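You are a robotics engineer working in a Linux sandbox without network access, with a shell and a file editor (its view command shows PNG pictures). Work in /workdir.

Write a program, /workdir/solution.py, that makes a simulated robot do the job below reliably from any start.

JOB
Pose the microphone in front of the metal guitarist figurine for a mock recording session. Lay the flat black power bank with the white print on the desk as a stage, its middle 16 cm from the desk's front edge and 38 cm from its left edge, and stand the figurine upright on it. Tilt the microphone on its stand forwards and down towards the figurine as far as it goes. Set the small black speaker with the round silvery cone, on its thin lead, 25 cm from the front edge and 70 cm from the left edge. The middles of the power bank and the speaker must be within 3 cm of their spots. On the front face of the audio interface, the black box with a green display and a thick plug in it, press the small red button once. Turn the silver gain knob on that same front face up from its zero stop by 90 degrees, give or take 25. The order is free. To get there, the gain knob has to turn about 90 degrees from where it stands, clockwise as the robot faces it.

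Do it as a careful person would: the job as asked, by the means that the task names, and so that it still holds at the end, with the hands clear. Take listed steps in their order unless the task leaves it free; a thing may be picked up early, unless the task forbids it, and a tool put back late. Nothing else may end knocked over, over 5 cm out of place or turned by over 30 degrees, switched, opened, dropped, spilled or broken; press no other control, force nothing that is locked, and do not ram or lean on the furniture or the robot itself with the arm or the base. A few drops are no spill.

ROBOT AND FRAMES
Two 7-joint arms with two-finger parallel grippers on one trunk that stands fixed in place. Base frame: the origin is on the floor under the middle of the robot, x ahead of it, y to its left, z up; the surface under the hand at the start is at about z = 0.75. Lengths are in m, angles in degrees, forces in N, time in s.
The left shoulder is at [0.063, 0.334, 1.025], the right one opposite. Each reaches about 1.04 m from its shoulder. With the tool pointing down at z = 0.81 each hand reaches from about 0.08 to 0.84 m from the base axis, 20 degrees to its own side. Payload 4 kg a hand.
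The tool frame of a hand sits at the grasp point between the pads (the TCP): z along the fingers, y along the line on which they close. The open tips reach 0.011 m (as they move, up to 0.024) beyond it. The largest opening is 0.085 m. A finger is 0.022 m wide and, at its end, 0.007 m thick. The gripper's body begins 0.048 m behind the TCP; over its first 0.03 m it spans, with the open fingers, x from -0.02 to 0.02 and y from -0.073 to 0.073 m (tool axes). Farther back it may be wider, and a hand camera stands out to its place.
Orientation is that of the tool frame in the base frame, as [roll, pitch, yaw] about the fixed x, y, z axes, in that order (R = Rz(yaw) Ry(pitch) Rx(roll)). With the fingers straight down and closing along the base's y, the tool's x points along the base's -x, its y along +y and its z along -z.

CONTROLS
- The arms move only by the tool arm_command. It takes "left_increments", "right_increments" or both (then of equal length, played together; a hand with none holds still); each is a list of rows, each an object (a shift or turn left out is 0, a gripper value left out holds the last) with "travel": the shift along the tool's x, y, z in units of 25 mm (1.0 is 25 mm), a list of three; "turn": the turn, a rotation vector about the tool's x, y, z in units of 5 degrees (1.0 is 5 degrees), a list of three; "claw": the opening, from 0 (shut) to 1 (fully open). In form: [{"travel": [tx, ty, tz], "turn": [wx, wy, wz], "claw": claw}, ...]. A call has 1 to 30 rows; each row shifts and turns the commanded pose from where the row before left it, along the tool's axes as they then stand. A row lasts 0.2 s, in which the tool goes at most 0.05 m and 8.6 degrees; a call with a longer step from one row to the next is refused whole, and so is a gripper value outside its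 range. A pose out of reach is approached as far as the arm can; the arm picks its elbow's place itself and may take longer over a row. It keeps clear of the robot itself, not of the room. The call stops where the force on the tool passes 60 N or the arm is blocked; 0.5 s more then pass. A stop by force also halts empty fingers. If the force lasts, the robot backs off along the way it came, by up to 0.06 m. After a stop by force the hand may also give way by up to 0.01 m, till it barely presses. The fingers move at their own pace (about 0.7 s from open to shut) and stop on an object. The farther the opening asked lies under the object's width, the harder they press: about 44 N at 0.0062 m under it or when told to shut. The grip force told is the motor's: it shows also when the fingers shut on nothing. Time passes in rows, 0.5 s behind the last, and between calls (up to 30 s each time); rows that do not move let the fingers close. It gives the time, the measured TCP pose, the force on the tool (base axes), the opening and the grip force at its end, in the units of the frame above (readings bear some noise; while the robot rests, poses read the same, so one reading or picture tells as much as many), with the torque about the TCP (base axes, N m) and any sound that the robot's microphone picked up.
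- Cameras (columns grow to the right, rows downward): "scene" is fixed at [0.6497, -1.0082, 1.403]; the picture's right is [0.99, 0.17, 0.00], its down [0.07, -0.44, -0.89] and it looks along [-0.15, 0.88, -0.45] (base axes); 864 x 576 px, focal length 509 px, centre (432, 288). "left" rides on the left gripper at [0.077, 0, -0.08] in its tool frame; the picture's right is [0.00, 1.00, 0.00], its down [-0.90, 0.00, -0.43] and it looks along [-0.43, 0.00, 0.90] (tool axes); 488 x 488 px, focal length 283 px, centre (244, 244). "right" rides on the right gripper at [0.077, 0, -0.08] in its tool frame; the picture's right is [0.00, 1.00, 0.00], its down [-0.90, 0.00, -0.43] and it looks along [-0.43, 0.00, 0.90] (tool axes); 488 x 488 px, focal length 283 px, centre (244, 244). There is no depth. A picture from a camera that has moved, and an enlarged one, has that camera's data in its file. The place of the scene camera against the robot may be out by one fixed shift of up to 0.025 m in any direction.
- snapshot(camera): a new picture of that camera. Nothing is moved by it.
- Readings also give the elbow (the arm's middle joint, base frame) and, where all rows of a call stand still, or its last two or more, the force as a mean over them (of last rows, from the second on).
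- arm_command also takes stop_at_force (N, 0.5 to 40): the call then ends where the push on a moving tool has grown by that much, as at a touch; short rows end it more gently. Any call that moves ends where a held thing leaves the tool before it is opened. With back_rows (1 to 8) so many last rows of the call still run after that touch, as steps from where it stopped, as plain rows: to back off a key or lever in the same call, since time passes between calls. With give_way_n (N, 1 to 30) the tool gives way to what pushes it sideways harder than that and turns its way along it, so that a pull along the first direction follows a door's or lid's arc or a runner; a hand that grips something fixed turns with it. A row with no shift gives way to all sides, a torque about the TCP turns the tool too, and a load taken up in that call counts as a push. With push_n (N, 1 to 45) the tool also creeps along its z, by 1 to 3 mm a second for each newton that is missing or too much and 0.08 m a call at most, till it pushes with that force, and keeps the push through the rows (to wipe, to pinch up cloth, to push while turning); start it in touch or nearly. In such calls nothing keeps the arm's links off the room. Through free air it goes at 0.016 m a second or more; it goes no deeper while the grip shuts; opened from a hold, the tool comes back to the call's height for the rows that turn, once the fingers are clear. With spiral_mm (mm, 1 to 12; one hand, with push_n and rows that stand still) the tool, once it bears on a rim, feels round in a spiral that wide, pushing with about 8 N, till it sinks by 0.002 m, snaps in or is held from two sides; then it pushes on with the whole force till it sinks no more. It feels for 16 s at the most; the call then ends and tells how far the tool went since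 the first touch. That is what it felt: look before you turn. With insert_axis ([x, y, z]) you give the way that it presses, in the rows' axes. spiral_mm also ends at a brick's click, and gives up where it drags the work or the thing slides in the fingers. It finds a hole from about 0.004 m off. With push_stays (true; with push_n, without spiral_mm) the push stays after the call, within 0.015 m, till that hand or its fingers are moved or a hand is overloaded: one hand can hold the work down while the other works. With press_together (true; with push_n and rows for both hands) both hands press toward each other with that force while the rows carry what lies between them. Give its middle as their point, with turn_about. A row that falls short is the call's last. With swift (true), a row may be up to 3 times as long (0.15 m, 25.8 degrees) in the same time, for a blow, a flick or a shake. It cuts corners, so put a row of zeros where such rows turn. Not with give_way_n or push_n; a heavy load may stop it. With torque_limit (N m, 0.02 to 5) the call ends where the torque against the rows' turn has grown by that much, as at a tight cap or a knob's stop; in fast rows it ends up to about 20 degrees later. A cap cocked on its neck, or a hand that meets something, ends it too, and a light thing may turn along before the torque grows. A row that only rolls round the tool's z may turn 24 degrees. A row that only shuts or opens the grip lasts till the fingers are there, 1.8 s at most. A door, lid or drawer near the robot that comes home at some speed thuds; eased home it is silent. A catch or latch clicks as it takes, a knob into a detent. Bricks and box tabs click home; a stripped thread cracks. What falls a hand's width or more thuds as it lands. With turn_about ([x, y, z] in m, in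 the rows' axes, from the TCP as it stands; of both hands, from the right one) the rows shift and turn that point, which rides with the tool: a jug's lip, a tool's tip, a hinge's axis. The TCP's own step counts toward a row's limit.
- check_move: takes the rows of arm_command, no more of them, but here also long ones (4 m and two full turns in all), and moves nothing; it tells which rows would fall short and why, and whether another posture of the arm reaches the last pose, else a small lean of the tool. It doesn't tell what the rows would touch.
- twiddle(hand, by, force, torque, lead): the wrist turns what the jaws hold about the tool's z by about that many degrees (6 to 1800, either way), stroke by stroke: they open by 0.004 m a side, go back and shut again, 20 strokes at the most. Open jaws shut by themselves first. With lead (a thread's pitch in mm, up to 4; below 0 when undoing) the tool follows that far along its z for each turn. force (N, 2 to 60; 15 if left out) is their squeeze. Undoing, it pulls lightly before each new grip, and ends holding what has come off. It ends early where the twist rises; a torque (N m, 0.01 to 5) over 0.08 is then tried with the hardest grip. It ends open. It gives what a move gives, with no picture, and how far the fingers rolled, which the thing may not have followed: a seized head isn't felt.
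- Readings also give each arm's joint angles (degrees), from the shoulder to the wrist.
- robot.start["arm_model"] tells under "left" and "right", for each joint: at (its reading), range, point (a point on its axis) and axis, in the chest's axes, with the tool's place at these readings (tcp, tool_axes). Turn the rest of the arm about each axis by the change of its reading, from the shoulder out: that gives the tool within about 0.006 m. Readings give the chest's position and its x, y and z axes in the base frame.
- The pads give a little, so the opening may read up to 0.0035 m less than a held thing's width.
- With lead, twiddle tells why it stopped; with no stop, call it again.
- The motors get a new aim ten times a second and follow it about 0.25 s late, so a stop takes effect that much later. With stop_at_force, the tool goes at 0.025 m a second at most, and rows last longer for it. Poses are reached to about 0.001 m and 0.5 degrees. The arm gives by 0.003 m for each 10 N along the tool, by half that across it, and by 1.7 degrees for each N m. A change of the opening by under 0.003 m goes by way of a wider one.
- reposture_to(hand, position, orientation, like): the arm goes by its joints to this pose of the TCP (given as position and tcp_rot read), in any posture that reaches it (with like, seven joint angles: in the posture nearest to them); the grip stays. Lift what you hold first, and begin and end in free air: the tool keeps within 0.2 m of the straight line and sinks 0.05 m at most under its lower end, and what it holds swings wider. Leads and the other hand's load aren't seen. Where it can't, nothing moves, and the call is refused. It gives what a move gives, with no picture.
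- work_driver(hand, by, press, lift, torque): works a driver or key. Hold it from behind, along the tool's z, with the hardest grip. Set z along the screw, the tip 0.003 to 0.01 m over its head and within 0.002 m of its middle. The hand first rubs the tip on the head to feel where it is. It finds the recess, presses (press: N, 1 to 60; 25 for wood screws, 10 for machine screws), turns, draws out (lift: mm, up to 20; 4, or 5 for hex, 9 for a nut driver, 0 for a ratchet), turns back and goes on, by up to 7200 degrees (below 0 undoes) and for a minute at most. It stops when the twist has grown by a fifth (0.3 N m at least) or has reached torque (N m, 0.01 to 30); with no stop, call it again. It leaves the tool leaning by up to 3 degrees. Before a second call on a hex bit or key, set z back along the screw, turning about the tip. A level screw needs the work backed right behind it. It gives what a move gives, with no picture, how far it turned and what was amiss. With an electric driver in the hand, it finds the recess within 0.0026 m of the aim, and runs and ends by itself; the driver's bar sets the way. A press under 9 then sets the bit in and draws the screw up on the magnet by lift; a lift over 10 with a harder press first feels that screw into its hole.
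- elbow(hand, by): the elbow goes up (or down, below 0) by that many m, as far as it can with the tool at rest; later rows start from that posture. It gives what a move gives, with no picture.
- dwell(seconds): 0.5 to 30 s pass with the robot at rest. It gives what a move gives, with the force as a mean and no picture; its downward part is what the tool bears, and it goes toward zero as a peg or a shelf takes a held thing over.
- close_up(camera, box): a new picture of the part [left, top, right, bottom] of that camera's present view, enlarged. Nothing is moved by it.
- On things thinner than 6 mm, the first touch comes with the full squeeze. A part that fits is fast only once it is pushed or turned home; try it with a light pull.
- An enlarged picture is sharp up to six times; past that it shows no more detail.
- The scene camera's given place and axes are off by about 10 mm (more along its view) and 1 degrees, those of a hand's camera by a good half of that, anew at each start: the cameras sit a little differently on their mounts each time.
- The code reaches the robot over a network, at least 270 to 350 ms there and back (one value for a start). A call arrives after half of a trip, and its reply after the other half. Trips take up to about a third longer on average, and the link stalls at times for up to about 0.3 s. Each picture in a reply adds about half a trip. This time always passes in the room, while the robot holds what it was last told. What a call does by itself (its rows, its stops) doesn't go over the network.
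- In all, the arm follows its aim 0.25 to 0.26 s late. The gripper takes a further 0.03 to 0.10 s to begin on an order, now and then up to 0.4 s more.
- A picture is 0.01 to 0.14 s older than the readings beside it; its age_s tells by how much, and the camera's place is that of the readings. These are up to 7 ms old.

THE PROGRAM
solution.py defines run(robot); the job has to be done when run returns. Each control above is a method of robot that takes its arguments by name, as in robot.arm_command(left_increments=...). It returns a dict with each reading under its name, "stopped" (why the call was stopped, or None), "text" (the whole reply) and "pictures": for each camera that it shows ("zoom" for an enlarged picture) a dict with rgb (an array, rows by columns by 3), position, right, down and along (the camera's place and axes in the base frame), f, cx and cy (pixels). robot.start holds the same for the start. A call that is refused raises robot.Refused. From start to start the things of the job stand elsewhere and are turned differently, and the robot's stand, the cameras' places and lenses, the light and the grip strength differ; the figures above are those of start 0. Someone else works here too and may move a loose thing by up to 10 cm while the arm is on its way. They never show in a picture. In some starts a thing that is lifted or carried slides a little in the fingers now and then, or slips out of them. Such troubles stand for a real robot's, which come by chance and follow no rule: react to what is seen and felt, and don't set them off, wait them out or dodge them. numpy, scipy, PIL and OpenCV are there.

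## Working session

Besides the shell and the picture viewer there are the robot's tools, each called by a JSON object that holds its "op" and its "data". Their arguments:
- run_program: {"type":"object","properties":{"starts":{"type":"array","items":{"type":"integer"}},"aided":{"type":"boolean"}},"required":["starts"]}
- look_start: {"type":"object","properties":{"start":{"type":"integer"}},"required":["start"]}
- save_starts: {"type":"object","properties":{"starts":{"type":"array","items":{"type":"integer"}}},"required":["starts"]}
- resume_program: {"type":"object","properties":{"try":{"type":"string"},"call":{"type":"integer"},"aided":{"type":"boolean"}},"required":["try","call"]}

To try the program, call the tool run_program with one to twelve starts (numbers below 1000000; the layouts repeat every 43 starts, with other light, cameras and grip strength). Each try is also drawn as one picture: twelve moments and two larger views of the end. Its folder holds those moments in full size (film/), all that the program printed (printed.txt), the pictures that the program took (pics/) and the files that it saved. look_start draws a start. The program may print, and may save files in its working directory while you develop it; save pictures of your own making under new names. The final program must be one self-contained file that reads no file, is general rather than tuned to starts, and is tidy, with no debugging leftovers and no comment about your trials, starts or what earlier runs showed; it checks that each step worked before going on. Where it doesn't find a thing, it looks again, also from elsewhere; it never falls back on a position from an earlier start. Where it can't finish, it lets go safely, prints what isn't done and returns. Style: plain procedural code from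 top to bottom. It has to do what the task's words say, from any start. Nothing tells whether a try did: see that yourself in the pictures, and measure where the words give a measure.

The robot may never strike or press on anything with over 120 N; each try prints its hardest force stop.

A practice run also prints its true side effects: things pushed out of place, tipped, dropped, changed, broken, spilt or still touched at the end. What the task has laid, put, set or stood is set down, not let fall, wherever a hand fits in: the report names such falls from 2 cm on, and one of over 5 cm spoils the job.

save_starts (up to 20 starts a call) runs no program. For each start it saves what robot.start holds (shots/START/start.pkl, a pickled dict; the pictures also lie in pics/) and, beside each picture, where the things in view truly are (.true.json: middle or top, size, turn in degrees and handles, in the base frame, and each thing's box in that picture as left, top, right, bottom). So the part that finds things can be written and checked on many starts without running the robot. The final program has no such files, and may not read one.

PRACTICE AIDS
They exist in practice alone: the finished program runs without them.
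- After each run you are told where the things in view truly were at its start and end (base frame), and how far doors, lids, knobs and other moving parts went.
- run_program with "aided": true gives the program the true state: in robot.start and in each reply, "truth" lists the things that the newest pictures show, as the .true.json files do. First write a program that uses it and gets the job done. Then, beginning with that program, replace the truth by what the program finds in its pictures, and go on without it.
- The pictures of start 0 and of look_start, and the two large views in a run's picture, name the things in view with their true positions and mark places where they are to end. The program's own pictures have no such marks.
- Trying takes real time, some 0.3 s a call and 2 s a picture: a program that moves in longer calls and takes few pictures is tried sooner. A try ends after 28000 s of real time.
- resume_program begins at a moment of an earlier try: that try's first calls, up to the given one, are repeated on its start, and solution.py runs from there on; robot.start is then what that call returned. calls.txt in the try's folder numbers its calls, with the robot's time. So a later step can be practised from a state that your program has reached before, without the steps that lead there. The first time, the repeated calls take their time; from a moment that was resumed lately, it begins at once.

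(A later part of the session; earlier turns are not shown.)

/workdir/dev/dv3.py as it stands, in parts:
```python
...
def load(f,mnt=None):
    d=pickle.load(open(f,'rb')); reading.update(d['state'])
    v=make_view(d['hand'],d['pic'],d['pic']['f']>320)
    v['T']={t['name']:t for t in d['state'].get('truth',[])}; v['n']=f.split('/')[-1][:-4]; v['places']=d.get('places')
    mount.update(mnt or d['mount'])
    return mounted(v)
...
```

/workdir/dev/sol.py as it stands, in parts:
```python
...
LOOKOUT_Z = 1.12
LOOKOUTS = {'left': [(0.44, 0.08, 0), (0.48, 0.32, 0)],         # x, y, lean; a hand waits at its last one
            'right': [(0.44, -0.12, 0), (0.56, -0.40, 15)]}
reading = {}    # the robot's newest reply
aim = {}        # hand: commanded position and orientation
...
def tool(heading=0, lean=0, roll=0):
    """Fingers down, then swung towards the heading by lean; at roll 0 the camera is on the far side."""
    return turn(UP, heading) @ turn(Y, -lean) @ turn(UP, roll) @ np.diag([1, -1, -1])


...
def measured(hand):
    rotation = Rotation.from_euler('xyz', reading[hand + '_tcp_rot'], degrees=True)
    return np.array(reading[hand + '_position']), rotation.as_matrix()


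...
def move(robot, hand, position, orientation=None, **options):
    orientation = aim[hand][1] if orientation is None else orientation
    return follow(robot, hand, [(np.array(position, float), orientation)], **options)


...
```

View /workdir/pics/btn_028.png

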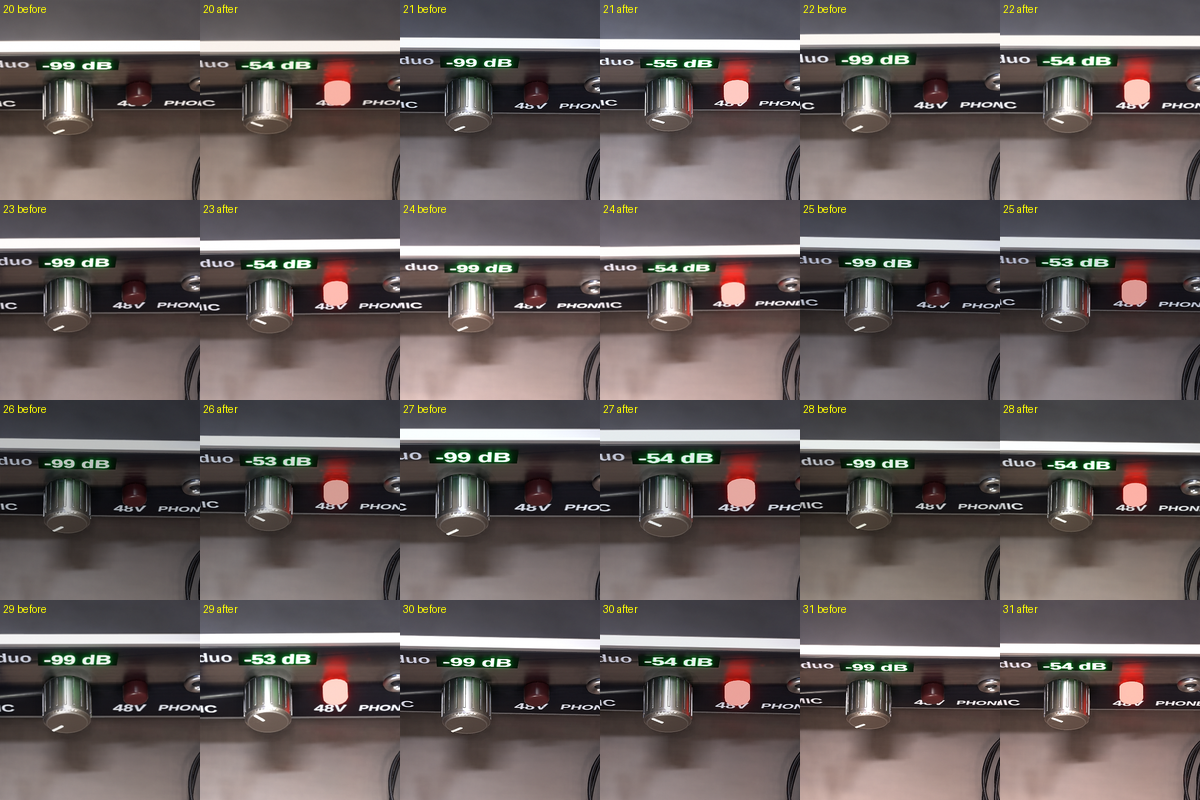

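{"op": "run_program", "data": {"starts": [32,33,34,35,36,37,38,39,40,41,42]}}

```text
start 32: the program ran to its end; ended at 491 s after 248 calls; force stops 0; side effects: none; picture: runs/029_start32/film.png
truly, at the start (base frame, m): power bank middle [0.35, 0.088, 0.76], turned -90.0 degrees; desk front strip top [0.405, -0.25, 0.75], turned -90.0 degrees; guitarist figurine middle [0.332, -0.021, 0.839], turned -25.0 degrees; microphone middle [0.806, 0.245, 1.135], turned to -20.0 degrees (shut -25.0, open 25.0); gain knob middle [0.891, -0.053, 0.774], turned to 0.0 degrees (shut 0.0, open 270.0); small speaker middle [0.661, -0.29, 0.758], turned 103.0 degrees
truly, at the end (base frame, m): power bank middle [0.419, 0.233, 0.76], turned 180.0 degrees; desk front strip top [0.405, -0.25, 0.75], turned -90.0 degrees; guitarist figurine middle [0.422, 0.243, 0.859], turned 65.0 degrees; microphone middle [0.758, 0.23, 1.103], turned to 25.0 degrees (shut -25.0, open 25.0); phantom power button middle [0.898, -0.074, 0.774], slid to -0.0 (shut 0.0, open 0.003); gain knob middle [0.89, -0.053, 0.774], turned to 87.2 degrees (shut 0.0, open 270.0); small speaker middle [0.509, -0.086, 0.758], turned 103.0 degrees; white test notes sheet middle [0.646, 0.296, 0.802], its own corners [[0.54, 0.368, 0.806], [0.615, 0.174, 0.778], [0.753, 0.226, 0.785], [0.677, 0.416, 0.836]], 100% lying open; white wiring sheet middle [0.67, 0.338, 0.814], its own corners [[0.563, 0.408, 0.82], [0.64, 0.218, 0.78], [0.778, 0.27, 0.798], [0.699, 0.459, 0.846]], 100% lying open; stubby screwdriver middle [0.6, -0.46, 0.766], turned 20.0 degrees; head thumb screw middle [0.822, 0.228, 1.03], turned to 0.0 degrees (shut 0.0, open 180.0); microphone lead middle [0.814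, 0.292, 0.968]; mute box lead middle [0.693, 0.217, 0.816]; space key middle [0.729, -0.353, 0.775], slid to -0.0 (shut 0.0, open 0.004); microphone pole middle [0.819, 0.25, 0.952], slid to -0.0 (shut 0.0, open 0.06); red tin lid middle [0.654, 0.317, 0.77], turned -72.0 degrees
truly, parts that move: microphone turns from -25 (shut) to 25 (open) degrees: -20 at the start, -20 to 25 on the way, 25 at the end; gain knob turns from 0 (shut) to 270 (open) degrees: 0 at the start, 0 to 87.2 on the way, 87.2 at the end; head thumb screw turns from 0 (shut) to 180 (open) degrees: 0 at the start, 0 to 0 on the way, 0 at the end; microphone pole slides from 0 (shut) to 60 (open) mm: -0 at the start, -0 to -0 on the way, -0 at the end; mute button slides from 0 (shut) to 3 (open) mm: -0 at the start, -0 to -0 on the way, -0 at the end; space key slides from 0 (shut) to 4 (open) mm: -0 at the start, -0 to -0 on the way, -0 at the end; right alt key slides from 0 (shut) to 4 (open) mm: -0 at the start, -0 to -0 on the way, -0 at the end; function key slides from 0 (shut) to 4 (open) mm: -0 at the start, -0 to -0 on the way, -0 at the end
The job is done.

start 33: the program ran to its end; ended at 419 s after 225 calls; force stops 0; side effects: none; picture: runs/029_start33/film.png
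truly, at the start (base frame, m): power bank middle [0.308, 0.087, 0.76], turned -90.0 degrees; desk front strip top [0.355, -0.25, 0.75], turned -90.0 degrees; guitarist figurine middle [0.259, -0.028, 0.839], turned 149.0 degrees; microphone middle [0.756, 0.245, 1.135], turned to -20.0 degrees (shut -25.0, open 25.0); gain knob middle [0.841, -0.053, 0.774], turned to 0.0 degrees (shut 0.0, open 270.0); small speaker middle [0.605, -0.281, 0.758], turned 180.0 degrees
truly, at the end (base frame, m): power bank middle [0.369, 0.235, 0.76], turned -180.0 degrees; desk front strip top [0.355, -0.25, 0.75], turned -90.0 degrees; guitarist figurine middle [0.375, 0.243, 0.859], turned 64.0 degrees; microphone middle [0.708, 0.23, 1.103], turned to 25.0 degrees (shut -25.0, open 25.0); phantom power button middle [0.848, -0.075, 0.774], slid to -0.0 (shut 0.0, open 0.003); gain knob middle [0.84, -0.054, 0.774], turned to 81.8 degrees (shut 0.0, open 270.0); small speaker middle [0.459, -0.086, 0.758], turned -179.0 degrees; head thumb screw middle [0.772, 0.228, 1.03], turned to 0.0 degrees (shut 0.0, open 180.0); microphone lead middle [0.764, 0.292, 0.968]; white wiring sheet middle [0.62, 0.338, 0.814], its own corners [[0.513, 0.408, 0.82], [0.59, 0.218, 0.78], [0.728, 0.27, 0.798], [0.649, 0.459, 0.846]], 100% lying open; white test notes sheet middle [0.596, 0.296, 0.802], its own corners [[0.49, 0.368, 0.806], [0.565, 0.174, 0.778], [0.703, 0.226, 0.785], [0.627, 0.416, 0.836]], 100% lying open; microphone pole middle [0.769, 0.25, 0.952], slid to -0.0 (shut 0.0, open 0.06); mute box lead middle [0.643, 0.217, 0.816]; stubby screwdriver middle [0.55, -0.46, 0.766], turned 20.0 degrees; orange paper sheet middle [0.688, 0.351, 0.819], its own corners [[0.579, 0.417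, 0.834], [0.661, 0.23, 0.785], [0.798, 0.285, 0.803], [0.715, 0.472, 0.85]], 100% lying open; red tin lid middle [0.604, 0.317, 0.77], turned -72.0 degrees
truly, parts that move: microphone turns from -25 (shut) to 25 (open) degrees: -20 at the start, -20 to 25 on the way, 25 at the end; gain knob turns from 0 (shut) to 270 (open) degrees: 0 at the start, 0 to 81.8 on the way, 81.8 at the end; head thumb screw turns from 0 (shut) to 180 (open) degrees: 0 at the start, 0 to 0 on the way, 0 at the end; microphone pole slides from 0 (shut) to 60 (open) mm: -0 at the start, -0 to -0 on the way, -0 at the end; mute button slides from 0 (shut) to 3 (open) mm: -0 at the start, -0 to -0 on the way, -0 at the end; space key slides from 0 (shut) to 4 (open) mm: -0 at the start, -0 to -0 on the way, -0 at the end; phantom power button slides from 0 (shut) to 3 (open) mm: -0 at the start, -0 to 2.5 on the way, -0 at the end; right alt key slides from 0 (shut) to 4 (open) mm: -0 at the start, -0 to -0 on the way, -0 at the end
The job is done.

start 34: the program ran to its end; ended at 391 s after 218 calls; force stops 0; side effects: none; picture: runs/029_start34/film.png
truly, at the start (base frame, m): power bank middle [0.441, 0.041, 0.76], turned -90.0 degrees; desk front strip top [0.455, -0.3, 0.75], turned -90.0 degrees; guitarist figurine middle [0.445, -0.116, 0.839], turned 169.0 degrees; microphone middle [0.856, 0.195, 1.135], turned to -20.0 degrees (shut -25.0, open 25.0); gain knob middle [0.941, -0.103, 0.774], turned to 0.0 degrees (shut 0.0, open 270.0); small speaker middle [0.556, -0.252, 0.758], turned -30.0 degrees
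truly, at the end (base frame, m): power bank middle [0.469, 0.184, 0.76], turned -180.0 degrees; desk front strip top [0.455, -0.3, 0.75], turned -90.0 degrees; guitarist figurine middle [0.472, 0.193, 0.859], turned 64.0 degrees; microphone middle [0.808, 0.18, 1.103], turned to 25.0 degrees (shut -25.0, open 25.0); phantom power button middle [0.949, -0.125, 0.774], slid to -0.0 (shut 0.0, open 0.003); gain knob middle [0.941, -0.104, 0.774], turned to 85.0 degrees (shut 0.0, open 270.0); small speaker middle [0.56, -0.137, 0.759], turned -31.0 degrees; stubby screwdriver middle [0.65, -0.51, 0.766], turned 20.0 degrees; white wiring sheet middle [0.72, 0.288, 0.814], its own corners [[0.613, 0.358, 0.82], [0.69, 0.168, 0.78], [0.828, 0.22, 0.798], [0.749, 0.409, 0.846]], 100% lying open; white test notes sheet middle [0.696, 0.246, 0.802], its own corners [[0.59, 0.318, 0.806], [0.665, 0.124, 0.778], [0.803, 0.176, 0.785], [0.727, 0.366, 0.836]], 100% lying open; space key middle [0.779, -0.403, 0.775], slid to -0.0 (shut 0.0, open 0.004); left alt key middle [0.77, -0.332, 0.775], slid to -0.0 (shut 0.0, open 0.004); system key middle [0.767, -0.309, 0.775], slid to -0.0 (shut 0.0, open 0.004); left control key middle [0.765, -0.285, 0.775], slid to -0.0 (shut 0.0, open 0.004); v key middle [0.795, -0.379, 0.775], slid to -0.0 (shut 0.0, open 0.004); c key middle [0.793, -0.361, 0.775], slid to -0.0 (shut 0.0, open 0.004)
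truly, parts that move: microphone turns from -25 (shut) to 25 (open) degrees: -20 at the start, -20 to 25 on the way, 25 at the end; gain knob turns from 0 (shut) to 270 (open) degrees: 0 at the start, 0 to 85.1 on the way, 85 at the end; head thumb screw turns from 0 (shut) to 180 (open) degrees: 0 at the start, 0 to 0 on the way, 0 at the end; mute button slides from 0 (shut) to 3 (open) mm: -0 at the start, -0 to -0 on the way, -0 at the end; system key slides from 0 (shut) to 4 (open) mm: -0 at the start, -0 to -0 on the way, -0 at the end; left control key slides from 0 (shut) to 4 (open) mm: -0 at the start, -0 to -0 on the way, -0 at the end; left shift key slides from 0 (shut) to 4 (open) mm: -0 at the start, -0 to -0 on the way, -0 at the end; space key slides from 0 (shut) to 4 (open) mm: -0 at the start, -0 to -0 on the way, -0 at the end
The job is done.

start 35: the program ran to its end; ended at 552 s after 284 calls; force stops 0; side effects: none; picture: runs/029_start35/film.png
truly, at the start (base frame, m): power bank middle [0.362, -0.084, 0.76], turned -90.0 degrees; desk front strip top [0.405, -0.35, 0.75], turned -90.0 degrees; guitarist figurine middle [0.341, -0.196, 0.839], turned -71.0 degrees; microphone middle [0.806, 0.145, 1.135], turned to -20.0 degrees (shut -25.0, open 25.0); gain knob middle [0.891, -0.153, 0.774], turned to 0.0 degrees (shut 0.0, open 270.0); small speaker middle [0.557, -0.239, 0.758], turned -68.0 degrees
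truly, at the end (base frame, m): power bank middle [0.42, 0.134, 0.76], turned -180.0 degrees; desk front strip top [0.405, -0.35, 0.75], turned -90.0 degrees; guitarist figurine middle [0.423, 0.144, 0.859], turned 67.0 degrees; microphone middle [0.758, 0.13, 1.103], turned to 25.0 degrees (shut -25.0, open 25.0); phantom power button middle [0.898, -0.173, 0.774], slid to -0.0 (shut 0.0, open 0.003); gain knob middle [0.89, -0.152, 0.774], turned to 87.8 degrees (shut 0.0, open 270.0); small speaker middle [0.509, -0.185, 0.758], turned -68.0 degrees; white wiring sheet middle [0.67, 0.238, 0.814], its own corners [[0.563, 0.308, 0.82], [0.64, 0.118, 0.78], [0.778, 0.17, 0.798], [0.699, 0.359, 0.846]], 100% lying open; white test notes sheet middle [0.646, 0.196, 0.802], its own corners [[0.54, 0.268, 0.806], [0.614, 0.074, 0.778], [0.753, 0.126, 0.785], [0.677, 0.316, 0.836]], 100% lying open; left alt key middle [0.72, -0.382, 0.775], slid to -0.0 (shut 0.0, open 0.004); system key middle [0.717, -0.359, 0.775], slid to -0.0 (shut 0.0, open 0.004); left control key middle [0.715, -0.335, 0.775], slid to -0.0 (shut 0.0, open 0.004); space key middle [0.729, -0.453, 0.775], slid to -0.0 (shut 0.0, open 0.004); z key middle [0.738, -0.373, 0.775], slid to -0.0 (shut 0.0, open 0.004); x key middle [0.741, -0.392, 0.775], slid to -0.0 (shut 0.0, open 0.004); microphone lead middle [0.814, 0.192, 0.968]
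truly, parts that move: microphone turns from -25 (shut) to 25 (open) degrees: -20 at the start, -20 to 25 on the way, 25 at the end; gain knob turns from 0 (shut) to 270 (open) degrees: 0 at the start, 0 to 87.8 on the way, 87.8 at the end; head thumb screw turns from 0 (shut) to 180 (open) degrees: 0 at the start, 0 to 0 on the way, 0 at the end; microphone pole slides from 0 (shut) to 60 (open) mm: -0 at the start, -0 to -0 on the way, -0 at the end; mute button slides from 0 (shut) to 3 (open) mm: -0 at the start, -0 to -0 on the way, -0 at the end; left alt key slides from 0 (shut) to 4 (open) mm: -0 at the start, -0 to -0 on the way, -0 at the end; system key slides from 0 (shut) to 4 (open) mm: -0 at the start, -0 to -0 on the way, -0 at the end; left control key slides from 0 (shut) to 4 (open) mm: -0 at the start, -0 to -0 on the way, -0 at the end
Trouble in arrange things: stopped in row 30 (left hand): the held thing left the tool; the commanded pose is now the measured one
The job is done.

start 36: the program ran to its end; ended at 429 s after 238 calls; force stops 0; side effects: none; picture: runs/029_start36/film.png
truly, at the start (base frame, m): power bank middle [0.455, 0.093, 0.76], turned -90.0 degrees; desk front strip top [0.455, -0.3, 0.75], turned -90.0 degrees; guitarist figurine middle [0.416, -0.072, 0.839], turned -150.0 degrees; microphone middle [0.856, 0.195, 1.135], turned to -20.0 degrees (shut -25.0, open 25.0); gain knob middle [0.941, -0.103, 0.774], turned to 0.0 degrees (shut 0.0, open 270.0); small speaker middle [0.668, -0.37, 0.758], turned -91.0 degrees
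truly, at the end (base frame, m): power bank middle [0.465, 0.183, 0.76], turned -167.0 degrees; desk front strip top [0.455, -0.3, 0.75], turned -90.0 degrees; guitarist figurine middle [0.467, 0.191, 0.859], turned 77.0 degrees; microphone middle [0.808, 0.18, 1.103], turned to 25.0 degrees (shut -25.0, open 25.0); phantom power button middle [0.948, -0.122, 0.774], slid to -0.0 (shut 0.0, open 0.003); gain knob middle [0.94, -0.101, 0.774], turned to 85.3 degrees (shut 0.0, open 270.0); small speaker middle [0.564, -0.137, 0.759], turned -93.0 degrees; stubby screwdriver middle [0.65, -0.51, 0.766], turned 20.0 degrees; white wiring sheet middle [0.72, 0.288, 0.814], its own corners [[0.613, 0.358, 0.82], [0.69, 0.168, 0.78], [0.828, 0.22, 0.798], [0.749, 0.409, 0.846]], 100% lying open; white test notes sheet middle [0.696, 0.246, 0.802], its own corners [[0.59, 0.318, 0.806], [0.665, 0.124, 0.778], [0.803, 0.176, 0.785], [0.727, 0.366, 0.836]], 100% lying open; space key middle [0.779, -0.403, 0.775], slid to -0.0 (shut 0.0, open 0.004); left alt key middle [0.77, -0.332, 0.775], slid to -0.0 (shut 0.0, open 0.004); system key middle [0.767, -0.309, 0.775], slid to -0.0 (shut 0.0, open 0.004); left control key middle [0.765, -0.285, 0.775], slid to -0.0 (shut 0.0, open 0.004); c key middle [0.793, -0.361, 0.775], slid to -0.0 (shut 0.0, open 0.004); red tin lid middle [0.704, 0.267, 0.77], turned -72.0 degrees
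truly, parts that move: microphone turns from -25 (shut) to 25 (open) degrees: -20 at the start, -20 to 25 on the way, 25 at the end; gain knob turns from 0 (shut) to 270 (open) degrees: 0 at the start, 0 to 85.3 on the way, 85.3 at the end; head thumb screw turns from 0 (shut) to 180 (open) degrees: 0 at the start, 0 to 0 on the way, 0 at the end; mute button slides from 0 (shut) to 3 (open) mm: -0 at the start, -0 to -0 on the way, -0 at the end; microphone pole slides from 0 (shut) to 60 (open) mm: -0 at the start, -0 to -0 on the way, -0 at the end; space key slides from 0 (shut) to 4 (open) mm: -0 at the start, -0 to -0 on the way, -0 at the end; left alt key slides from 0 (shut) to 4 (open) mm: -0 at the start, -0 to -0 on the way, -0 at the end; system key slides from 0 (shut) to 4 (open) mm: -0 at the start, -0 to -0 on the way, -0 at the end
Trouble in arrange things: the power bank is not where it was
Trouble in arrange things: stopped in row 14 (left hand): the held thing left the tool; the commanded pose is now the measured one
The job is done.

start 37: the program ran to its end; ended at 377 s after 213 calls; force stops 0; side effects: none; picture: runs/029_start37/film.png
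truly, at the start (base frame, m): power bank middle [0.409, 0.134, 0.76], turned -90.0 degrees; desk front strip top [0.405, -0.25, 0.75], turned -90.0 degrees; guitarist figurine middle [0.352, -0.033, 0.839], turned 175.0 degrees; microphone middle [0.806, 0.245, 1.135], turned to -20.0 degrees (shut -25.0, open 25.0); phantom power button middle [0.899, -0.074, 0.774], slid to -0.0 (shut 0.0, open 0.003); gain knob middle [0.891, -0.053, 0.774], turned to 0.0 degrees (shut 0.0, open 270.0); small speaker middle [0.542, -0.132, 0.758], turned -60.0 degrees
truly, at the end (base frame, m): power bank middle [0.421, 0.226, 0.76], turned -170.0 degrees; desk front strip top [0.405, -0.25, 0.75], turned -90.0 degrees; guitarist figurine middle [0.422, 0.233, 0.859], turned 75.0 degrees; microphone middle [0.758, 0.23, 1.103], turned to 25.0 degrees (shut -25.0, open 25.0); phantom power button middle [0.899, -0.074, 0.774], slid to -0.0 (shut 0.0, open 0.003); gain knob middle [0.891, -0.053, 0.774], turned to 88.7 degrees (shut 0.0, open 270.0); small speaker middle [0.511, -0.084, 0.758], turned -62.0 degrees; white test notes sheet middle [0.646, 0.296, 0.802], its own corners [[0.54, 0.368, 0.806], [0.615, 0.174, 0.778], [0.753, 0.226, 0.785], [0.677, 0.416, 0.836]], 100% lying open; stubby screwdriver middle [0.6, -0.46, 0.766], turned 20.0 degrees; white wiring sheet middle [0.67, 0.338, 0.814], its own corners [[0.563, 0.408, 0.82], [0.64, 0.218, 0.78], [0.778, 0.27, 0.798], [0.699, 0.459, 0.846]], 100% lying open; head thumb screw middle [0.822, 0.228, 1.03], turned to 0.0 degrees (shut 0.0, open 180.0); microphone lead middle [0.814, 0.292, 0.968]; space key middle [0.729, -0.353, 0.775], slid to -0.0 (shut 0.0, open 0.004); microphone pole middle [0.819, 0.25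, 0.952], slid to -0.0 (shut 0.0, open 0.06); mute box lead middle [0.693, 0.217, 0.816]; right alt key middle [0.738, -0.424, 0.775], slid to -0.0 (shut 0.0, open 0.004)
truly, parts that move: microphone turns from -25 (shut) to 25 (open) degrees: -20 at the start, -20 to 25 on the way, 25 at the end; phantom power button slides from 0 (shut) to 3 (open) mm: -0 at the start, -0 to 2.8 on the way, -0 at the end; gain knob turns from 0 (shut) to 270 (open) degrees: 0 at the start, 0 to 88.8 on the way, 88.7 at the end; head thumb screw turns from 0 (shut) to 180 (open) degrees: 0 at the start, 0 to 0 on the way, 0 at the end; microphone pole slides from 0 (shut) to 60 (open) mm: -0 at the start, -0 to -0 on the way, -0 at the end; mute button slides from 0 (shut) to 3 (open) mm: -0 at the start, -0 to -0 on the way, -0 at the end; space key slides from 0 (shut) to 4 (open) mm: -0 at the start, -0 to -0 on the way, -0 at the end; right alt key slides from 0 (shut) to 4 (open) mm: -0 at the start, -0 to -0 on the way, -0 at the end
Trouble in arrange things: stopped in row 14 (left hand): the held thing left the tool; the commanded pose is now the measured one
The job is done.

start 38: the program ran to its end; ended at 399 s after 212 calls; force stops 0; side effects: none; picture: runs/029_start38/film.png
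truly, at the start (base frame, m): power bank middle [0.368, 0.202, 0.76], turned -90.0 degrees; desk front strip top [0.405, -0.25, 0.75], turned -90.0 degrees; guitarist figurine middle [0.375, -0.052, 0.839], turned 119.0 degrees; microphone middle [0.806, 0.245, 1.135], turned to -20.0 degrees (shut -25.0, open 25.0); gain knob middle [0.891, -0.052, 0.774], turned to 0.0 degrees (shut 0.0, open 270.0); small speaker middle [0.612, -0.353, 0.758], turned 89.0 degrees
truly, at the end (base frame, m): power bank middle [0.421, 0.233, 0.76], turned 180.0 degrees; desk front strip top [0.405, -0.25, 0.75], turned -90.0 degrees; guitarist figurine middle [0.427, 0.242, 0.859], turned 66.0 degrees; microphone middle [0.758, 0.23, 1.103], turned to 25.0 degrees (shut -25.0, open 25.0); phantom power button middle [0.899, -0.074, 0.774], slid to -0.0 (shut 0.0, open 0.003); gain knob middle [0.891, -0.053, 0.774], turned to 89.1 degrees (shut 0.0, open 270.0); small speaker middle [0.51, -0.087, 0.758], turned 89.0 degrees; white test notes sheet middle [0.646, 0.296, 0.802], its own corners [[0.54, 0.368, 0.806], [0.614, 0.174, 0.778], [0.752, 0.226, 0.785], [0.677, 0.416, 0.836]], 100% lying open; white wiring sheet middle [0.67, 0.338, 0.814], its own corners [[0.563, 0.408, 0.82], [0.64, 0.218, 0.78], [0.778, 0.27, 0.798], [0.699, 0.459, 0.846]], 100% lying open; stubby screwdriver middle [0.6, -0.46, 0.766], turned 20.0 degrees; head thumb screw middle [0.822, 0.228, 1.03], turned to 0.0 degrees (shut 0.0, open 180.0); microphone lead middle [0.813, 0.292, 0.968]; microphone pole middle [0.819, 0.25, 0.952], slid to -0.0 (shut 0.0, open 0.06); mute box lead middle [0.693, 0.217, 0.816]; space key middle [0.729, -0.353, 0.775], slid to -0.0 (shut 0.0, open 0.004); red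 tin lid middle [0.654, 0.317, 0.77], turned -72.0 degrees
truly, parts that move: microphone turns from -25 (shut) to 25 (open) degrees: -20 at the start, -20 to 25 on the way, 25 at the end; gain knob turns from 0 (shut) to 270 (open) degrees: 0 at the start, 0 to 89.1 on the way, 89.1 at the end; head thumb screw turns from 0 (shut) to 180 (open) degrees: 0 at the start, 0 to 0 on the way, 0 at the end; microphone pole slides from 0 (shut) to 60 (open) mm: -0 at the start, -0 to -0 on the way, -0 at the end; mute button slides from 0 (shut) to 3 (open) mm: -0 at the start, -0 to -0 on the way, -0 at the end; space key slides from 0 (shut) to 4 (open) mm: -0 at the start, -0 to -0 on the way, -0 at the end; right alt key slides from 0 (shut) to 4 (open) mm: -0 at the start, -0 to -0 on the way, -0 at the end; function key slides from 0 (shut) to 4 (open) mm: -0 at the start, -0 to -0 on the way, -0 at the end
The job is done.

start 39: the program ran to its end; ended at 422 s after 237 calls; force stops 0; side effects: none; picture: runs/029_start39/film.png
truly, at the start (base frame, m): power bank middle [0.448, 0.079, 0.76], turned -90.0 degrees; desk front strip top [0.455, -0.3, 0.75], turned -90.0 degrees; guitarist figurine middle [0.453, -0.036, 0.839], turned -11.0 degrees; microphone middle [0.856, 0.195, 1.135], turned to -20.0 degrees (shut -25.0, open 25.0); gain knob middle [0.941, -0.103, 0.774], turned to 0.0 degrees (shut 0.0, open 270.0); small speaker middle [0.673, -0.432, 0.758], turned -166.0 degrees
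truly, at the end (base frame, m): power bank middle [0.469, 0.181, 0.76], turned 180.0 degrees; desk front strip top [0.455, -0.3, 0.75], turned -90.0 degrees; guitarist figurine middle [0.474, 0.189, 0.859], turned 65.0 degrees; microphone middle [0.808, 0.18, 1.103], turned to 25.0 degrees (shut -25.0, open 25.0); gain knob middle [0.941, -0.103, 0.774], turned to 0.0 degrees (shut 0.0, open 270.0); small speaker middle [0.56, -0.137, 0.758], turned -166.0 degrees; speaker lead middle [0.607, -0.167, 0.751]; jack plug middle [0.66, -0.108, 0.755], turned -91.0 degrees; patch cable middle [0.707, -0.048, 0.753]; plush toy middle [0.681, 0.028, 0.771]; red wire middle [0.763, -0.238, 0.762]; left control key middle [0.765, -0.285, 0.775], slid to -0.0 (shut 0.0, open 0.004); system key middle [0.767, -0.309, 0.775], slid to -0.0 (shut 0.0, open 0.004); left shift key middle [0.785, -0.292, 0.776], slid to -0.0 (shut 0.0, open 0.004); left alt key middle [0.77, -0.332, 0.775], slid to -0.0 (shut 0.0, open 0.004); caps lock key middle [0.803, -0.285, 0.776], slid to -0.0 (shut 0.0, open 0.004)
truly, parts that move: microphone turns from -25 (shut) to 25 (open) degrees: -20 at the start, -20 to 25 on the way, 25 at the end; gain knob turns from 0 (shut) to 270 (open) degrees: 0 at the start, 0 to 0 on the way, 0 at the end; head thumb screw turns from 0 (shut) to 180 (open) degrees: 0 at the start, 0 to 0 on the way, 0 at the end; mute button slides from 0 (shut) to 3 (open) mm: -0 at the start, -0 to -0 on the way, -0 at the end; microphone pole slides from 0 (shut) to 60 (open) mm: -0 at the start, -0 to -0 on the way, -0 at the end; space key slides from 0 (shut) to 4 (open) mm: -0 at the start, -0 to -0 on the way, -0 at the end; left alt key slides from 0 (shut) to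 4 (open) mm: -0 at the start, -0 to -0 on the way, -0 at the end; system key slides from 0 (shut) to 4 (open) mm: -0 at the start, -0 to -0 on the way, -0 at the end
Trouble in arrange things: the right hand fell short
Trouble in arrange things: the right hand fell short
Trouble in arrange things: the right hand fell short
Trouble in arrange things: the right hand fell short
Trouble in arrange things: the right hand fell short
Trouble in turn gain up: the right hand fell short
Trouble in turn gain up: the right hand fell short
Trouble in turn gain up: the right hand fell short
Trouble in turn gain up: the right hand fell short
Trouble in turn gain up: the right hand fell short
Trouble in press button: the right hand fell short
Trouble in press button: the right hand fell short
Trouble in press button: the right hand fell short
Trouble in press button: the right hand fell short
Trouble in press button: the right hand fell short
Trouble in arrange things: the right hand fell short
Trouble in arrange things: the right hand fell short
Trouble in arrange things: the right hand fell short
Trouble in arrange things: the right hand fell short
Trouble in arrange things: the right hand fell short
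Not done: arrange things: the right hand fell short
Not done: turn gain up: the right hand fell short
Not done: press button: the right hand fell short

start 40: the program ran to its end; ended at 434 s after 238 calls; force stops 0; side effects: none; picture: runs/029_start40/film.png
truly, at the start (base frame, m): power bank middle [0.309, 0.109, 0.76], turned -90.0 degrees; desk front strip top [0.355, -0.3, 0.75], turned -90.0 degrees; guitarist figurine middle [0.336, -0.043, 0.839], turned -141.0 degrees; microphone middle [0.756, 0.195, 1.135], turned to -20.0 degrees (shut -25.0, open 25.0); gain knob middle [0.841, -0.103, 0.774], turned to 0.0 degrees (shut 0.0, open 270.0); small speaker middle [0.49, -0.186, 0.758], turned 161.0 degrees
truly, at the end (base frame, m): power bank middle [0.37, 0.201, 0.76], turned 180.0 degrees; desk front strip top [0.355, -0.3, 0.75], turned -90.0 degrees; guitarist figurine middle [0.375, 0.21, 0.859], turned 65.0 degrees; microphone middle [0.708, 0.18, 1.103], turned to 25.0 degrees (shut -25.0, open 25.0); phantom power button middle [0.848, -0.124, 0.774], slid to -0.0 (shut 0.0, open 0.003); gain knob middle [0.84, -0.103, 0.774], turned to 82.9 degrees (shut 0.0, open 270.0); small speaker middle [0.459, -0.118, 0.758], turned 161.0 degrees; microphone lead middle [0.764, 0.242, 0.968]; head thumb screw middle [0.772, 0.178, 1.03], turned to 0.0 degrees (shut 0.0, open 180.0); white wiring sheet middle [0.62, 0.288, 0.814], its own corners [[0.513, 0.358, 0.82], [0.59, 0.168, 0.78], [0.728, 0.22, 0.798], [0.649, 0.409, 0.846]], 100% lying open; white test notes sheet middle [0.596, 0.246, 0.802], its own corners [[0.49, 0.318, 0.806], [0.565, 0.124, 0.778], [0.703, 0.176, 0.785], [0.627, 0.366, 0.836]],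 100% lying open; microphone pole middle [0.769, 0.2, 0.952], slid to -0.0 (shut 0.0, open 0.06); space key middle [0.679, -0.403, 0.775], slid to -0.0 (shut 0.0, open 0.004); orange paper sheet middle [0.688, 0.301, 0.819], its own corners [[0.579, 0.367, 0.834], [0.661, 0.18, 0.785], [0.798, 0.235, 0.803], [0.715, 0.422, 0.85]], 100% lying open; left alt key middle [0.67, -0.332, 0.775], slid to -0.0 (shut 0.0, open 0.004); v key middle [0.695, -0.379, 0.775], slid to -0.0 (shut 0.0, open 0.004)
truly, parts that move: microphone turns from -25 (shut) to 25 (open) degrees: -20 at the start, -20 to 25 on the way, 25 at the end; gain knob turns from 0 (shut) to 270 (open) degrees: 0 at the start, 0 to 83 on the way, 82.9 at the end; head thumb screw turns from 0 (shut) to 180 (open) degrees: 0 at the start, 0 to 0 on the way, 0 at the end; microphone pole slides from 0 (shut) to 60 (open) mm: -0 at the start, -0 to -0 on the way, -0 at the end; mute button slides from 0 (shut) to 3 (open) mm: -0 at the start, -0 to -0 on the way, -0 at the end; space key slides from 0 (shut) to 4 (open) mm: -0 at the start, -0 to -0 on the way, -0 at the end; left alt key slides from 0 (shut) to 4 (open) mm: -0 at the start, -0 to -0 on the way, -0 at the end; c key slides from 0 (shut) to 4 (open) mm: -0 at the start, -0 to -0 on the way, -0 at the end
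Trouble in arrange things: stopped in row 8 (left hand): the held thing left the tool; the commanded pose is now the measured one
The job is done.

start 41: the program ran to its end; ended at 422 s after 226 calls; force stops 0; side effects: none; picture: runs/029_start41/film.png
truly, at the start (base frame, m): power bank middle [0.429, 0.01, 0.76], turned -90.0 degrees; desk front strip top [0.405, -0.35, 0.75], turned -90.0 degrees; guitarist figurine middle [0.401, -0.175, 0.839], turned 99.0 degrees; microphone middle [0.806, 0.145, 1.135], turned to -20.0 degrees (shut -25.0, open 25.0); gain knob middle [0.891, -0.153, 0.774], turned to 0.0 degrees (shut 0.0, open 270.0); small speaker middle [0.502, -0.242, 0.758], turned 136.0 degrees
truly, at the end (base frame, m): power bank middle [0.421, 0.135, 0.76], turned -180.0 degrees; desk front strip top [0.405, -0.35, 0.75], turned -90.0 degrees; guitarist figurine middle [0.425, 0.144, 0.859], turned 67.0 degrees; microphone middle [0.758, 0.13, 1.103], turned to 25.0 degrees (shut -25.0, open 25.0); phantom power button middle [0.898, -0.171, 0.774], slid to -0.0 (shut 0.0, open 0.003); gain knob middle [0.891, -0.15, 0.774], turned to 87.7 degrees (shut 0.0, open 270.0); small speaker middle [0.511, -0.187, 0.758], turned 137.0 degrees; white wiring sheet middle [0.67, 0.238, 0.814], its own corners [[0.563, 0.308, 0.82], [0.64, 0.118, 0.78], [0.778, 0.17, 0.798], [0.699, 0.359, 0.846]], 100% lying open; left alt key middle [0.72, -0.382, 0.775], slid to -0.0 (shut 0.0, open 0.004); white test notes sheet middle [0.646, 0.196, 0.802], its own corners [[0.54, 0.268, 0.806], [0.614, 0.074, 0.778], [0.753, 0.126, 0.785], [0.677, 0.316, 0.836]], 100% lying open; system key middle [0.717, -0.359, 0.775],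 slid to -0.0 (shut 0.0, open 0.004); left control key middle [0.715, -0.335, 0.775], slid to -0.0 (shut 0.0, open 0.004); space key middle [0.729, -0.453, 0.775], slid to -0.0 (shut 0.0, open 0.004); z key middle [0.738, -0.373, 0.775], slid to -0.0 (shut 0.0, open 0.004); x key middle [0.741, -0.392, 0.775], slid to -0.0 (shut 0.0, open 0.004); microphone lead middle [0.814, 0.192, 0.968]
truly, parts that move: microphone turns from -25 (shut) to 25 (open) degrees: -20 at the start, -20 to 25 on the way, 25 at the end; gain knob turns from 0 (shut) to 270 (open) degrees: 0 at the start, 0 to 88 on the way, 87.7 at the end; head thumb screw turns from 0 (shut) to 180 (open) degrees: 0 at the start, 0 to 0 on the way, 0 at the end; microphone pole slides from 0 (shut) to 60 (open) mm: -0 at the start, -0 to -0 on the way, -0 at the end; mute button slides from 0 (shut) to 3 (open) mm: -0 at the start, -0 to -0 on the way, -0 at the end; left alt key slides from 0 (shut) to 4 (open) mm: -0 at the start, -0 to -0 on the way, -0 at the end; system key slides from 0 (shut) to 4 (open) mm: -0 at the start, -0 to -0 on the way, -0 at the end; left control key slides from 0 (shut) to 4 (open) mm: -0 at the start, -0 to -0 on the way, -0 at the end
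The job is done.

start 42: the program ran to its end; ended at 740 s after 360 calls; force stops 0; side effects: none; picture: runs/029_start42/film.png
truly, at the start (base frame, m): power bank middle [0.445, -0.003, 0.76], turned -90.0 degrees; desk front strip top [0.455, -0.3, 0.75], turned -90.0 degrees; guitarist figurine middle [0.452, -0.132, 0.839], turned 121.0 degrees; microphone middle [0.856, 0.195, 1.135], turned to -20.0 degrees (shut -25.0, open 25.0); gain knob middle [0.941, -0.103, 0.774], turned to 0.0 degrees (shut 0.0, open 270.0); small speaker middle [0.695, -0.386, 0.758], turned 12.0 degrees
truly, at the end (base frame, m): power bank middle [0.47, 0.183, 0.76], turned 180.0 degrees; desk front strip top [0.455, -0.3, 0.75], turned -90.0 degrees; guitarist figurine middle [0.478, 0.192, 0.859], turned 66.0 degrees; microphone middle [0.808, 0.18, 1.103], turned to 25.0 degrees (shut -25.0, open 25.0); phantom power button middle [0.949, -0.125, 0.774], slid to -0.0 (shut 0.0, open 0.003); gain knob middle [0.941, -0.104, 0.774], turned to 84.6 degrees (shut 0.0, open 270.0); small speaker middle [0.559, -0.137, 0.758], turned 11.0 degrees; white test notes sheet middle [0.696, 0.246, 0.802], its own corners [[0.59, 0.318, 0.806], [0.665, 0.124, 0.778], [0.803, 0.176, 0.785], [0.727, 0.366, 0.836]], 100% lying open; white wiring sheet middle [0.72, 0.288, 0.814], its own corners [[0.613, 0.358, 0.82], [0.69, 0.168, 0.78], [0.828, 0.22, 0.798], [0.749, 0.409, 0.846]], 100% lying open; stubby screwdriver middle [0.65, -0.51, 0.766], turned 20.0 degrees; microphone lead middle [0.864, 0.242, 0.968]; microphone pole middle [0.869, 0.2, 0.952], slid to -0.0 (shut 0.0, open 0.06); mute box lead middle [0.743, 0.167, 0.816]; space key middle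 [0.779, -0.403, 0.775], slid to -0.0 (shut 0.0, open 0.004); red tin lid middle [0.704, 0.267, 0.77], turned -72.0 degrees; right alt key middle [0.788, -0.474, 0.775], slid to -0.0 (shut 0.0, open 0.004)
truly, parts that move: microphone turns from -25 (shut) to 25 (open) degrees: -20 at the start, -20 to 25 on the way, 25 at the end; gain knob turns from 0 (shut) to 270 (open) degrees: 0 at the start, 0 to 85 on the way, 84.6 at the end; mute button slides from 0 (shut) to 3 (open) mm: -0 at the start, -0 to -0 on the way, -0 at the end; microphone pole slides from 0 (shut) to 60 (open) mm: -0 at the start, -0 to -0 on the way, -0 at the end; space key slides from 0 (shut) to 4 (open) mm: -0 at the start, -0 to -0 on the way, -0 at the end; left alt key slides from 0 (shut) to 4 (open) mm: -0 at the start, -0 to -0 on the way, -0 at the end; system key slides from 0 (shut) to 4 (open) mm: -0 at the start, -0 to -0 on the way, -0 at the end; left control key slides from 0 (shut) to 4 (open) mm: -0 at the start, -0 to -0 on the way, -0 at the end
Trouble in arrange things: not seen in place: speaker
Trouble in arrange things: not seen in place: speaker
Trouble in arrange things: not seen in place: speaker
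Trouble in arrange things: not seen in place: speaker
Trouble in arrange things: not seen in place: speaker
Trouble in arrange things: not seen in place: speaker
Trouble in arrange things: not seen in place: speaker
Trouble in arrange things: not seen in place: speaker
Trouble in arrange things: not seen in place: speaker
Trouble in arrange things: not seen in place: speaker
Not done: arrange things: not seen in place: speaker
```

View /workdir/runs/029_start39/film.png

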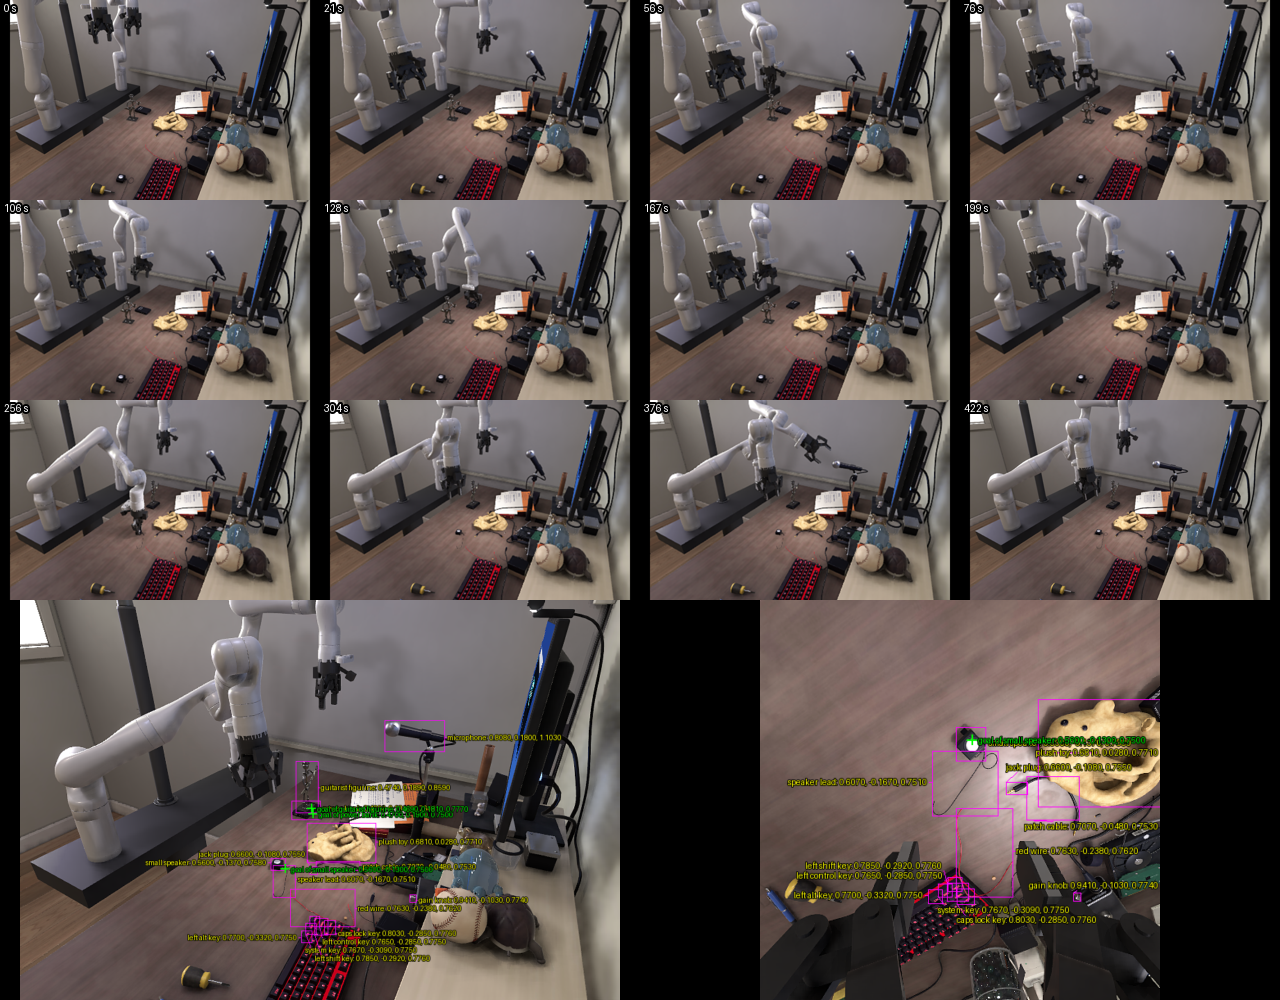

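```bash
cd /workdir && sed -n 95,150p runs/029_start39/calls.txt | tr '\n' ';'; ls runs/029_start39/pics | grep png | tr '\n' ' '; echo; ls runs/029_start42/pics | grep png | tail -12 | tr '\n' ' '; cat runs/029_start42/pics/$(ls runs/029_start42/pics | grep json | tail -1); ls dev
```

```text
95 195.7 s arm_command;96 199.3 s arm_command;97 201.2 s arm_command;98 202.4 s elbow;99 203.6 s arm_command;100 206.7 s arm_command;101 207.1 s snapshot;102 210.3 s arm_command;103 210.7 s snapshot;104 213.3 s arm_command;105 213.7 s snapshot;106 216.4 s arm_command;107 216.8 s snapshot;108 229.9 s arm_command;109 232.6 s arm_command;110 233.0 s snapshot;111 236.9 s arm_command;112 237.2 s snapshot;113 239.2 s arm_command;114 240.3 s arm_command;115 242.8 s arm_command;116 243.9 s arm_command;117 245.4 s arm_command;118 246.6 s arm_command;119 251.1 s arm_command;120 252.2 s arm_command;121 253.3 s arm_command;122 256.3 s arm_command;123 257.8 s arm_command;124 259.4 s arm_command;125 261.3 s arm_command;126 263.7 s arm_command;127 264.8 s arm_command;128 267.8 s arm_command;129 268.2 s snapshot;130 271.5 s arm_command;131 271.9 s snapshot;132 273.1 s arm_command;133 276.2 s arm_command;134 276.6 s snapshot;135 279.8 s arm_command;136 280.2 s snapshot;137 281.4 s arm_command;138 284.5 s arm_command;139 284.8 s snapshot;140 288.1 s arm_command;141 288.5 s snapshot;142 289.8 s arm_command;143 292.8 s arm_command;144 293.2 s snapshot;145 296.2 s arm_command;146 296.6 s snapshot;147 297.9 s arm_command;148 298.9 s arm_command;149 300.1 s arm_command;150 301.3 s arm_command;000_left.png 000_right.png 000_scene.png 002_left.png 005_right.png 007_left.png 010_left.png 012_right.png 015_right.png 018_left.png 020_left.png 023_right.png 025_right.png 029_left.png 031_left.png 054_left.png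 057_left.png 059_right.png 062_right.png 066_left.png 068_left.png 091_left.png 093_left.png 095_right.png 098_right.png 102_left.png 104_left.png 112_left.png 125_left.png 128_left.png 130_right.png 132_right.png 136_right.png 138_right.png 157_left.png 160_left.png 163_left.png 165_left.png 168_left.png 171_left.png 174_left.png 176_left.png 201_left.png 203_left.png 205_left.png 207_left.png 245_left.png 249_left.png 251_left.png 254_left.png 256_left.png 260_left.png 262_left.png 265_left.png 267_left.png 270_left.png 273_left.png 
382_left.png 385_left.png 387_right.png 389_right.png 391_left.png 393_left.png 395_right.png 397_right.png 399_left.png 402_left.png 404_right.png 406_right.png {"position": [0.6394, -0.4495, 1.2252], "right": [0.0019, -1.0, 0.0018], "down": [-0.9984, -0.002, -0.0567], "along": [0.0567, -0.0017, -0.9984], "f": 283.0, "cx": 244.0, "cy": 244.0, "age_s": 0.045}aided.py
b5.py
btn.py
cal.pkl
cal0.py
cal1.py
cal2.pkl
core.py
debug.py
dv.py
dv2.py
dv3.py
e1.py
e2.py
e3.py
e4.py
e5.py
e6.py
e7.py
e8.py
ed.py
ev.py
f1.py
f10.py
f11.py
f12.py
f13.py
f14.py
f2.py
f3.py
f4.py
f5.py
f6.py
f7.py
f8.py
f9.py
g1.py
g2.py
geo.py
h1.py
h2.py
h3.py
h4.py
h5.py
i7.py
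i8.py
lib.py
m5.py
mk.sh
mont.py
pm.py
sol.py
sol_016.py
sol_027.py
sol_old.py
tri.py
x0.npy
x_btn.py
x_fig.py
x_geo.py
x_geo2.py
x_geo3.py
x_mnt.py
x_par.py
x_stat.py
xb1.py
xb2.py
xb3.py
xb4.py
```

```bash
cd /workdir && cp solution.py dev/sol_029.py && cat > dev/xs1.py <<'E'

def run(robot):
    reading.update(robot.start)
    print({k:v for k,v in reading.items() if k.startswith('right')})
    print(reading.get('text'))
    aim['right']=measured('right')
    x,y,lean=LOOKOUTS['right'][-1]
    class R:
        Refused=robot.Refused
        def arm_command(s,**k):
            print('CHECK',robot.check_move(**k)['text'])
            r=robot.arm_command(**k); print('TEXT',r['text']); return r
    for tgt in [((x,y,LOOKOUT_Z),tool(0,lean)),]:
        try: move(R(),'right',*tgt)
        except Trouble as e: print(e)
    r=robot.elbow(hand='right',by=0.1); print(r['text'])
    try: move(R(),'right',*tgt)
    except Trouble as e: print(e)
E
cat dev/sol.py dev/xs1.py > solution.py; python3 - <<'E'
import pickle,glob
f=sorted(glob.glob('/workdir/shots/*/start.pkl'))[0]
s=pickle.load(open(f,'rb'))
print(s['arm_model']['right'])
E
```

```text
{'at': [29.98, 3.6, -0.25, 66.19, 0.01, 110.22, 149.77], 'range': [[-175.0, 175.0], [-126.0, 126.0], [-175.0, 175.0], [2.0, 145.0], [-175.0, 175.0], [-117.0, 117.0], [-175.0, 175.0]], 'point': [[0.06, -0.33, -0.1284], [0.0627, -0.3347, 0.0], [0.0773, -0.3336, 0.21], [0.0855, -0.3215, 0.4199], [0.2513, -0.2175, 0.4919], [0.3371, -0.1673, 0.5285], [0.337, -0.1672, 0.3611]], 'axis': [[0.0, 0.0, 1.0], [-0.4997, 0.8662, 0.0], [-0.0543, -0.0313, -0.998], [-0.5034, 0.864, 0.0003], [-0.8109, -0.4723, -0.3455], [-0.5033, 0.8641, 0.0], [0.0001, 0.0, 1.0]], 'slides': [False, False, False, False, False, False, False], 'tcp': [0.337, -0.1672, 0.219],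 'tool_axes': [[-1.0, 0.0002, 0.0001], [0.0002, 1.0, 0.0], [-0.0001, 0.0, -1.0]]}
```

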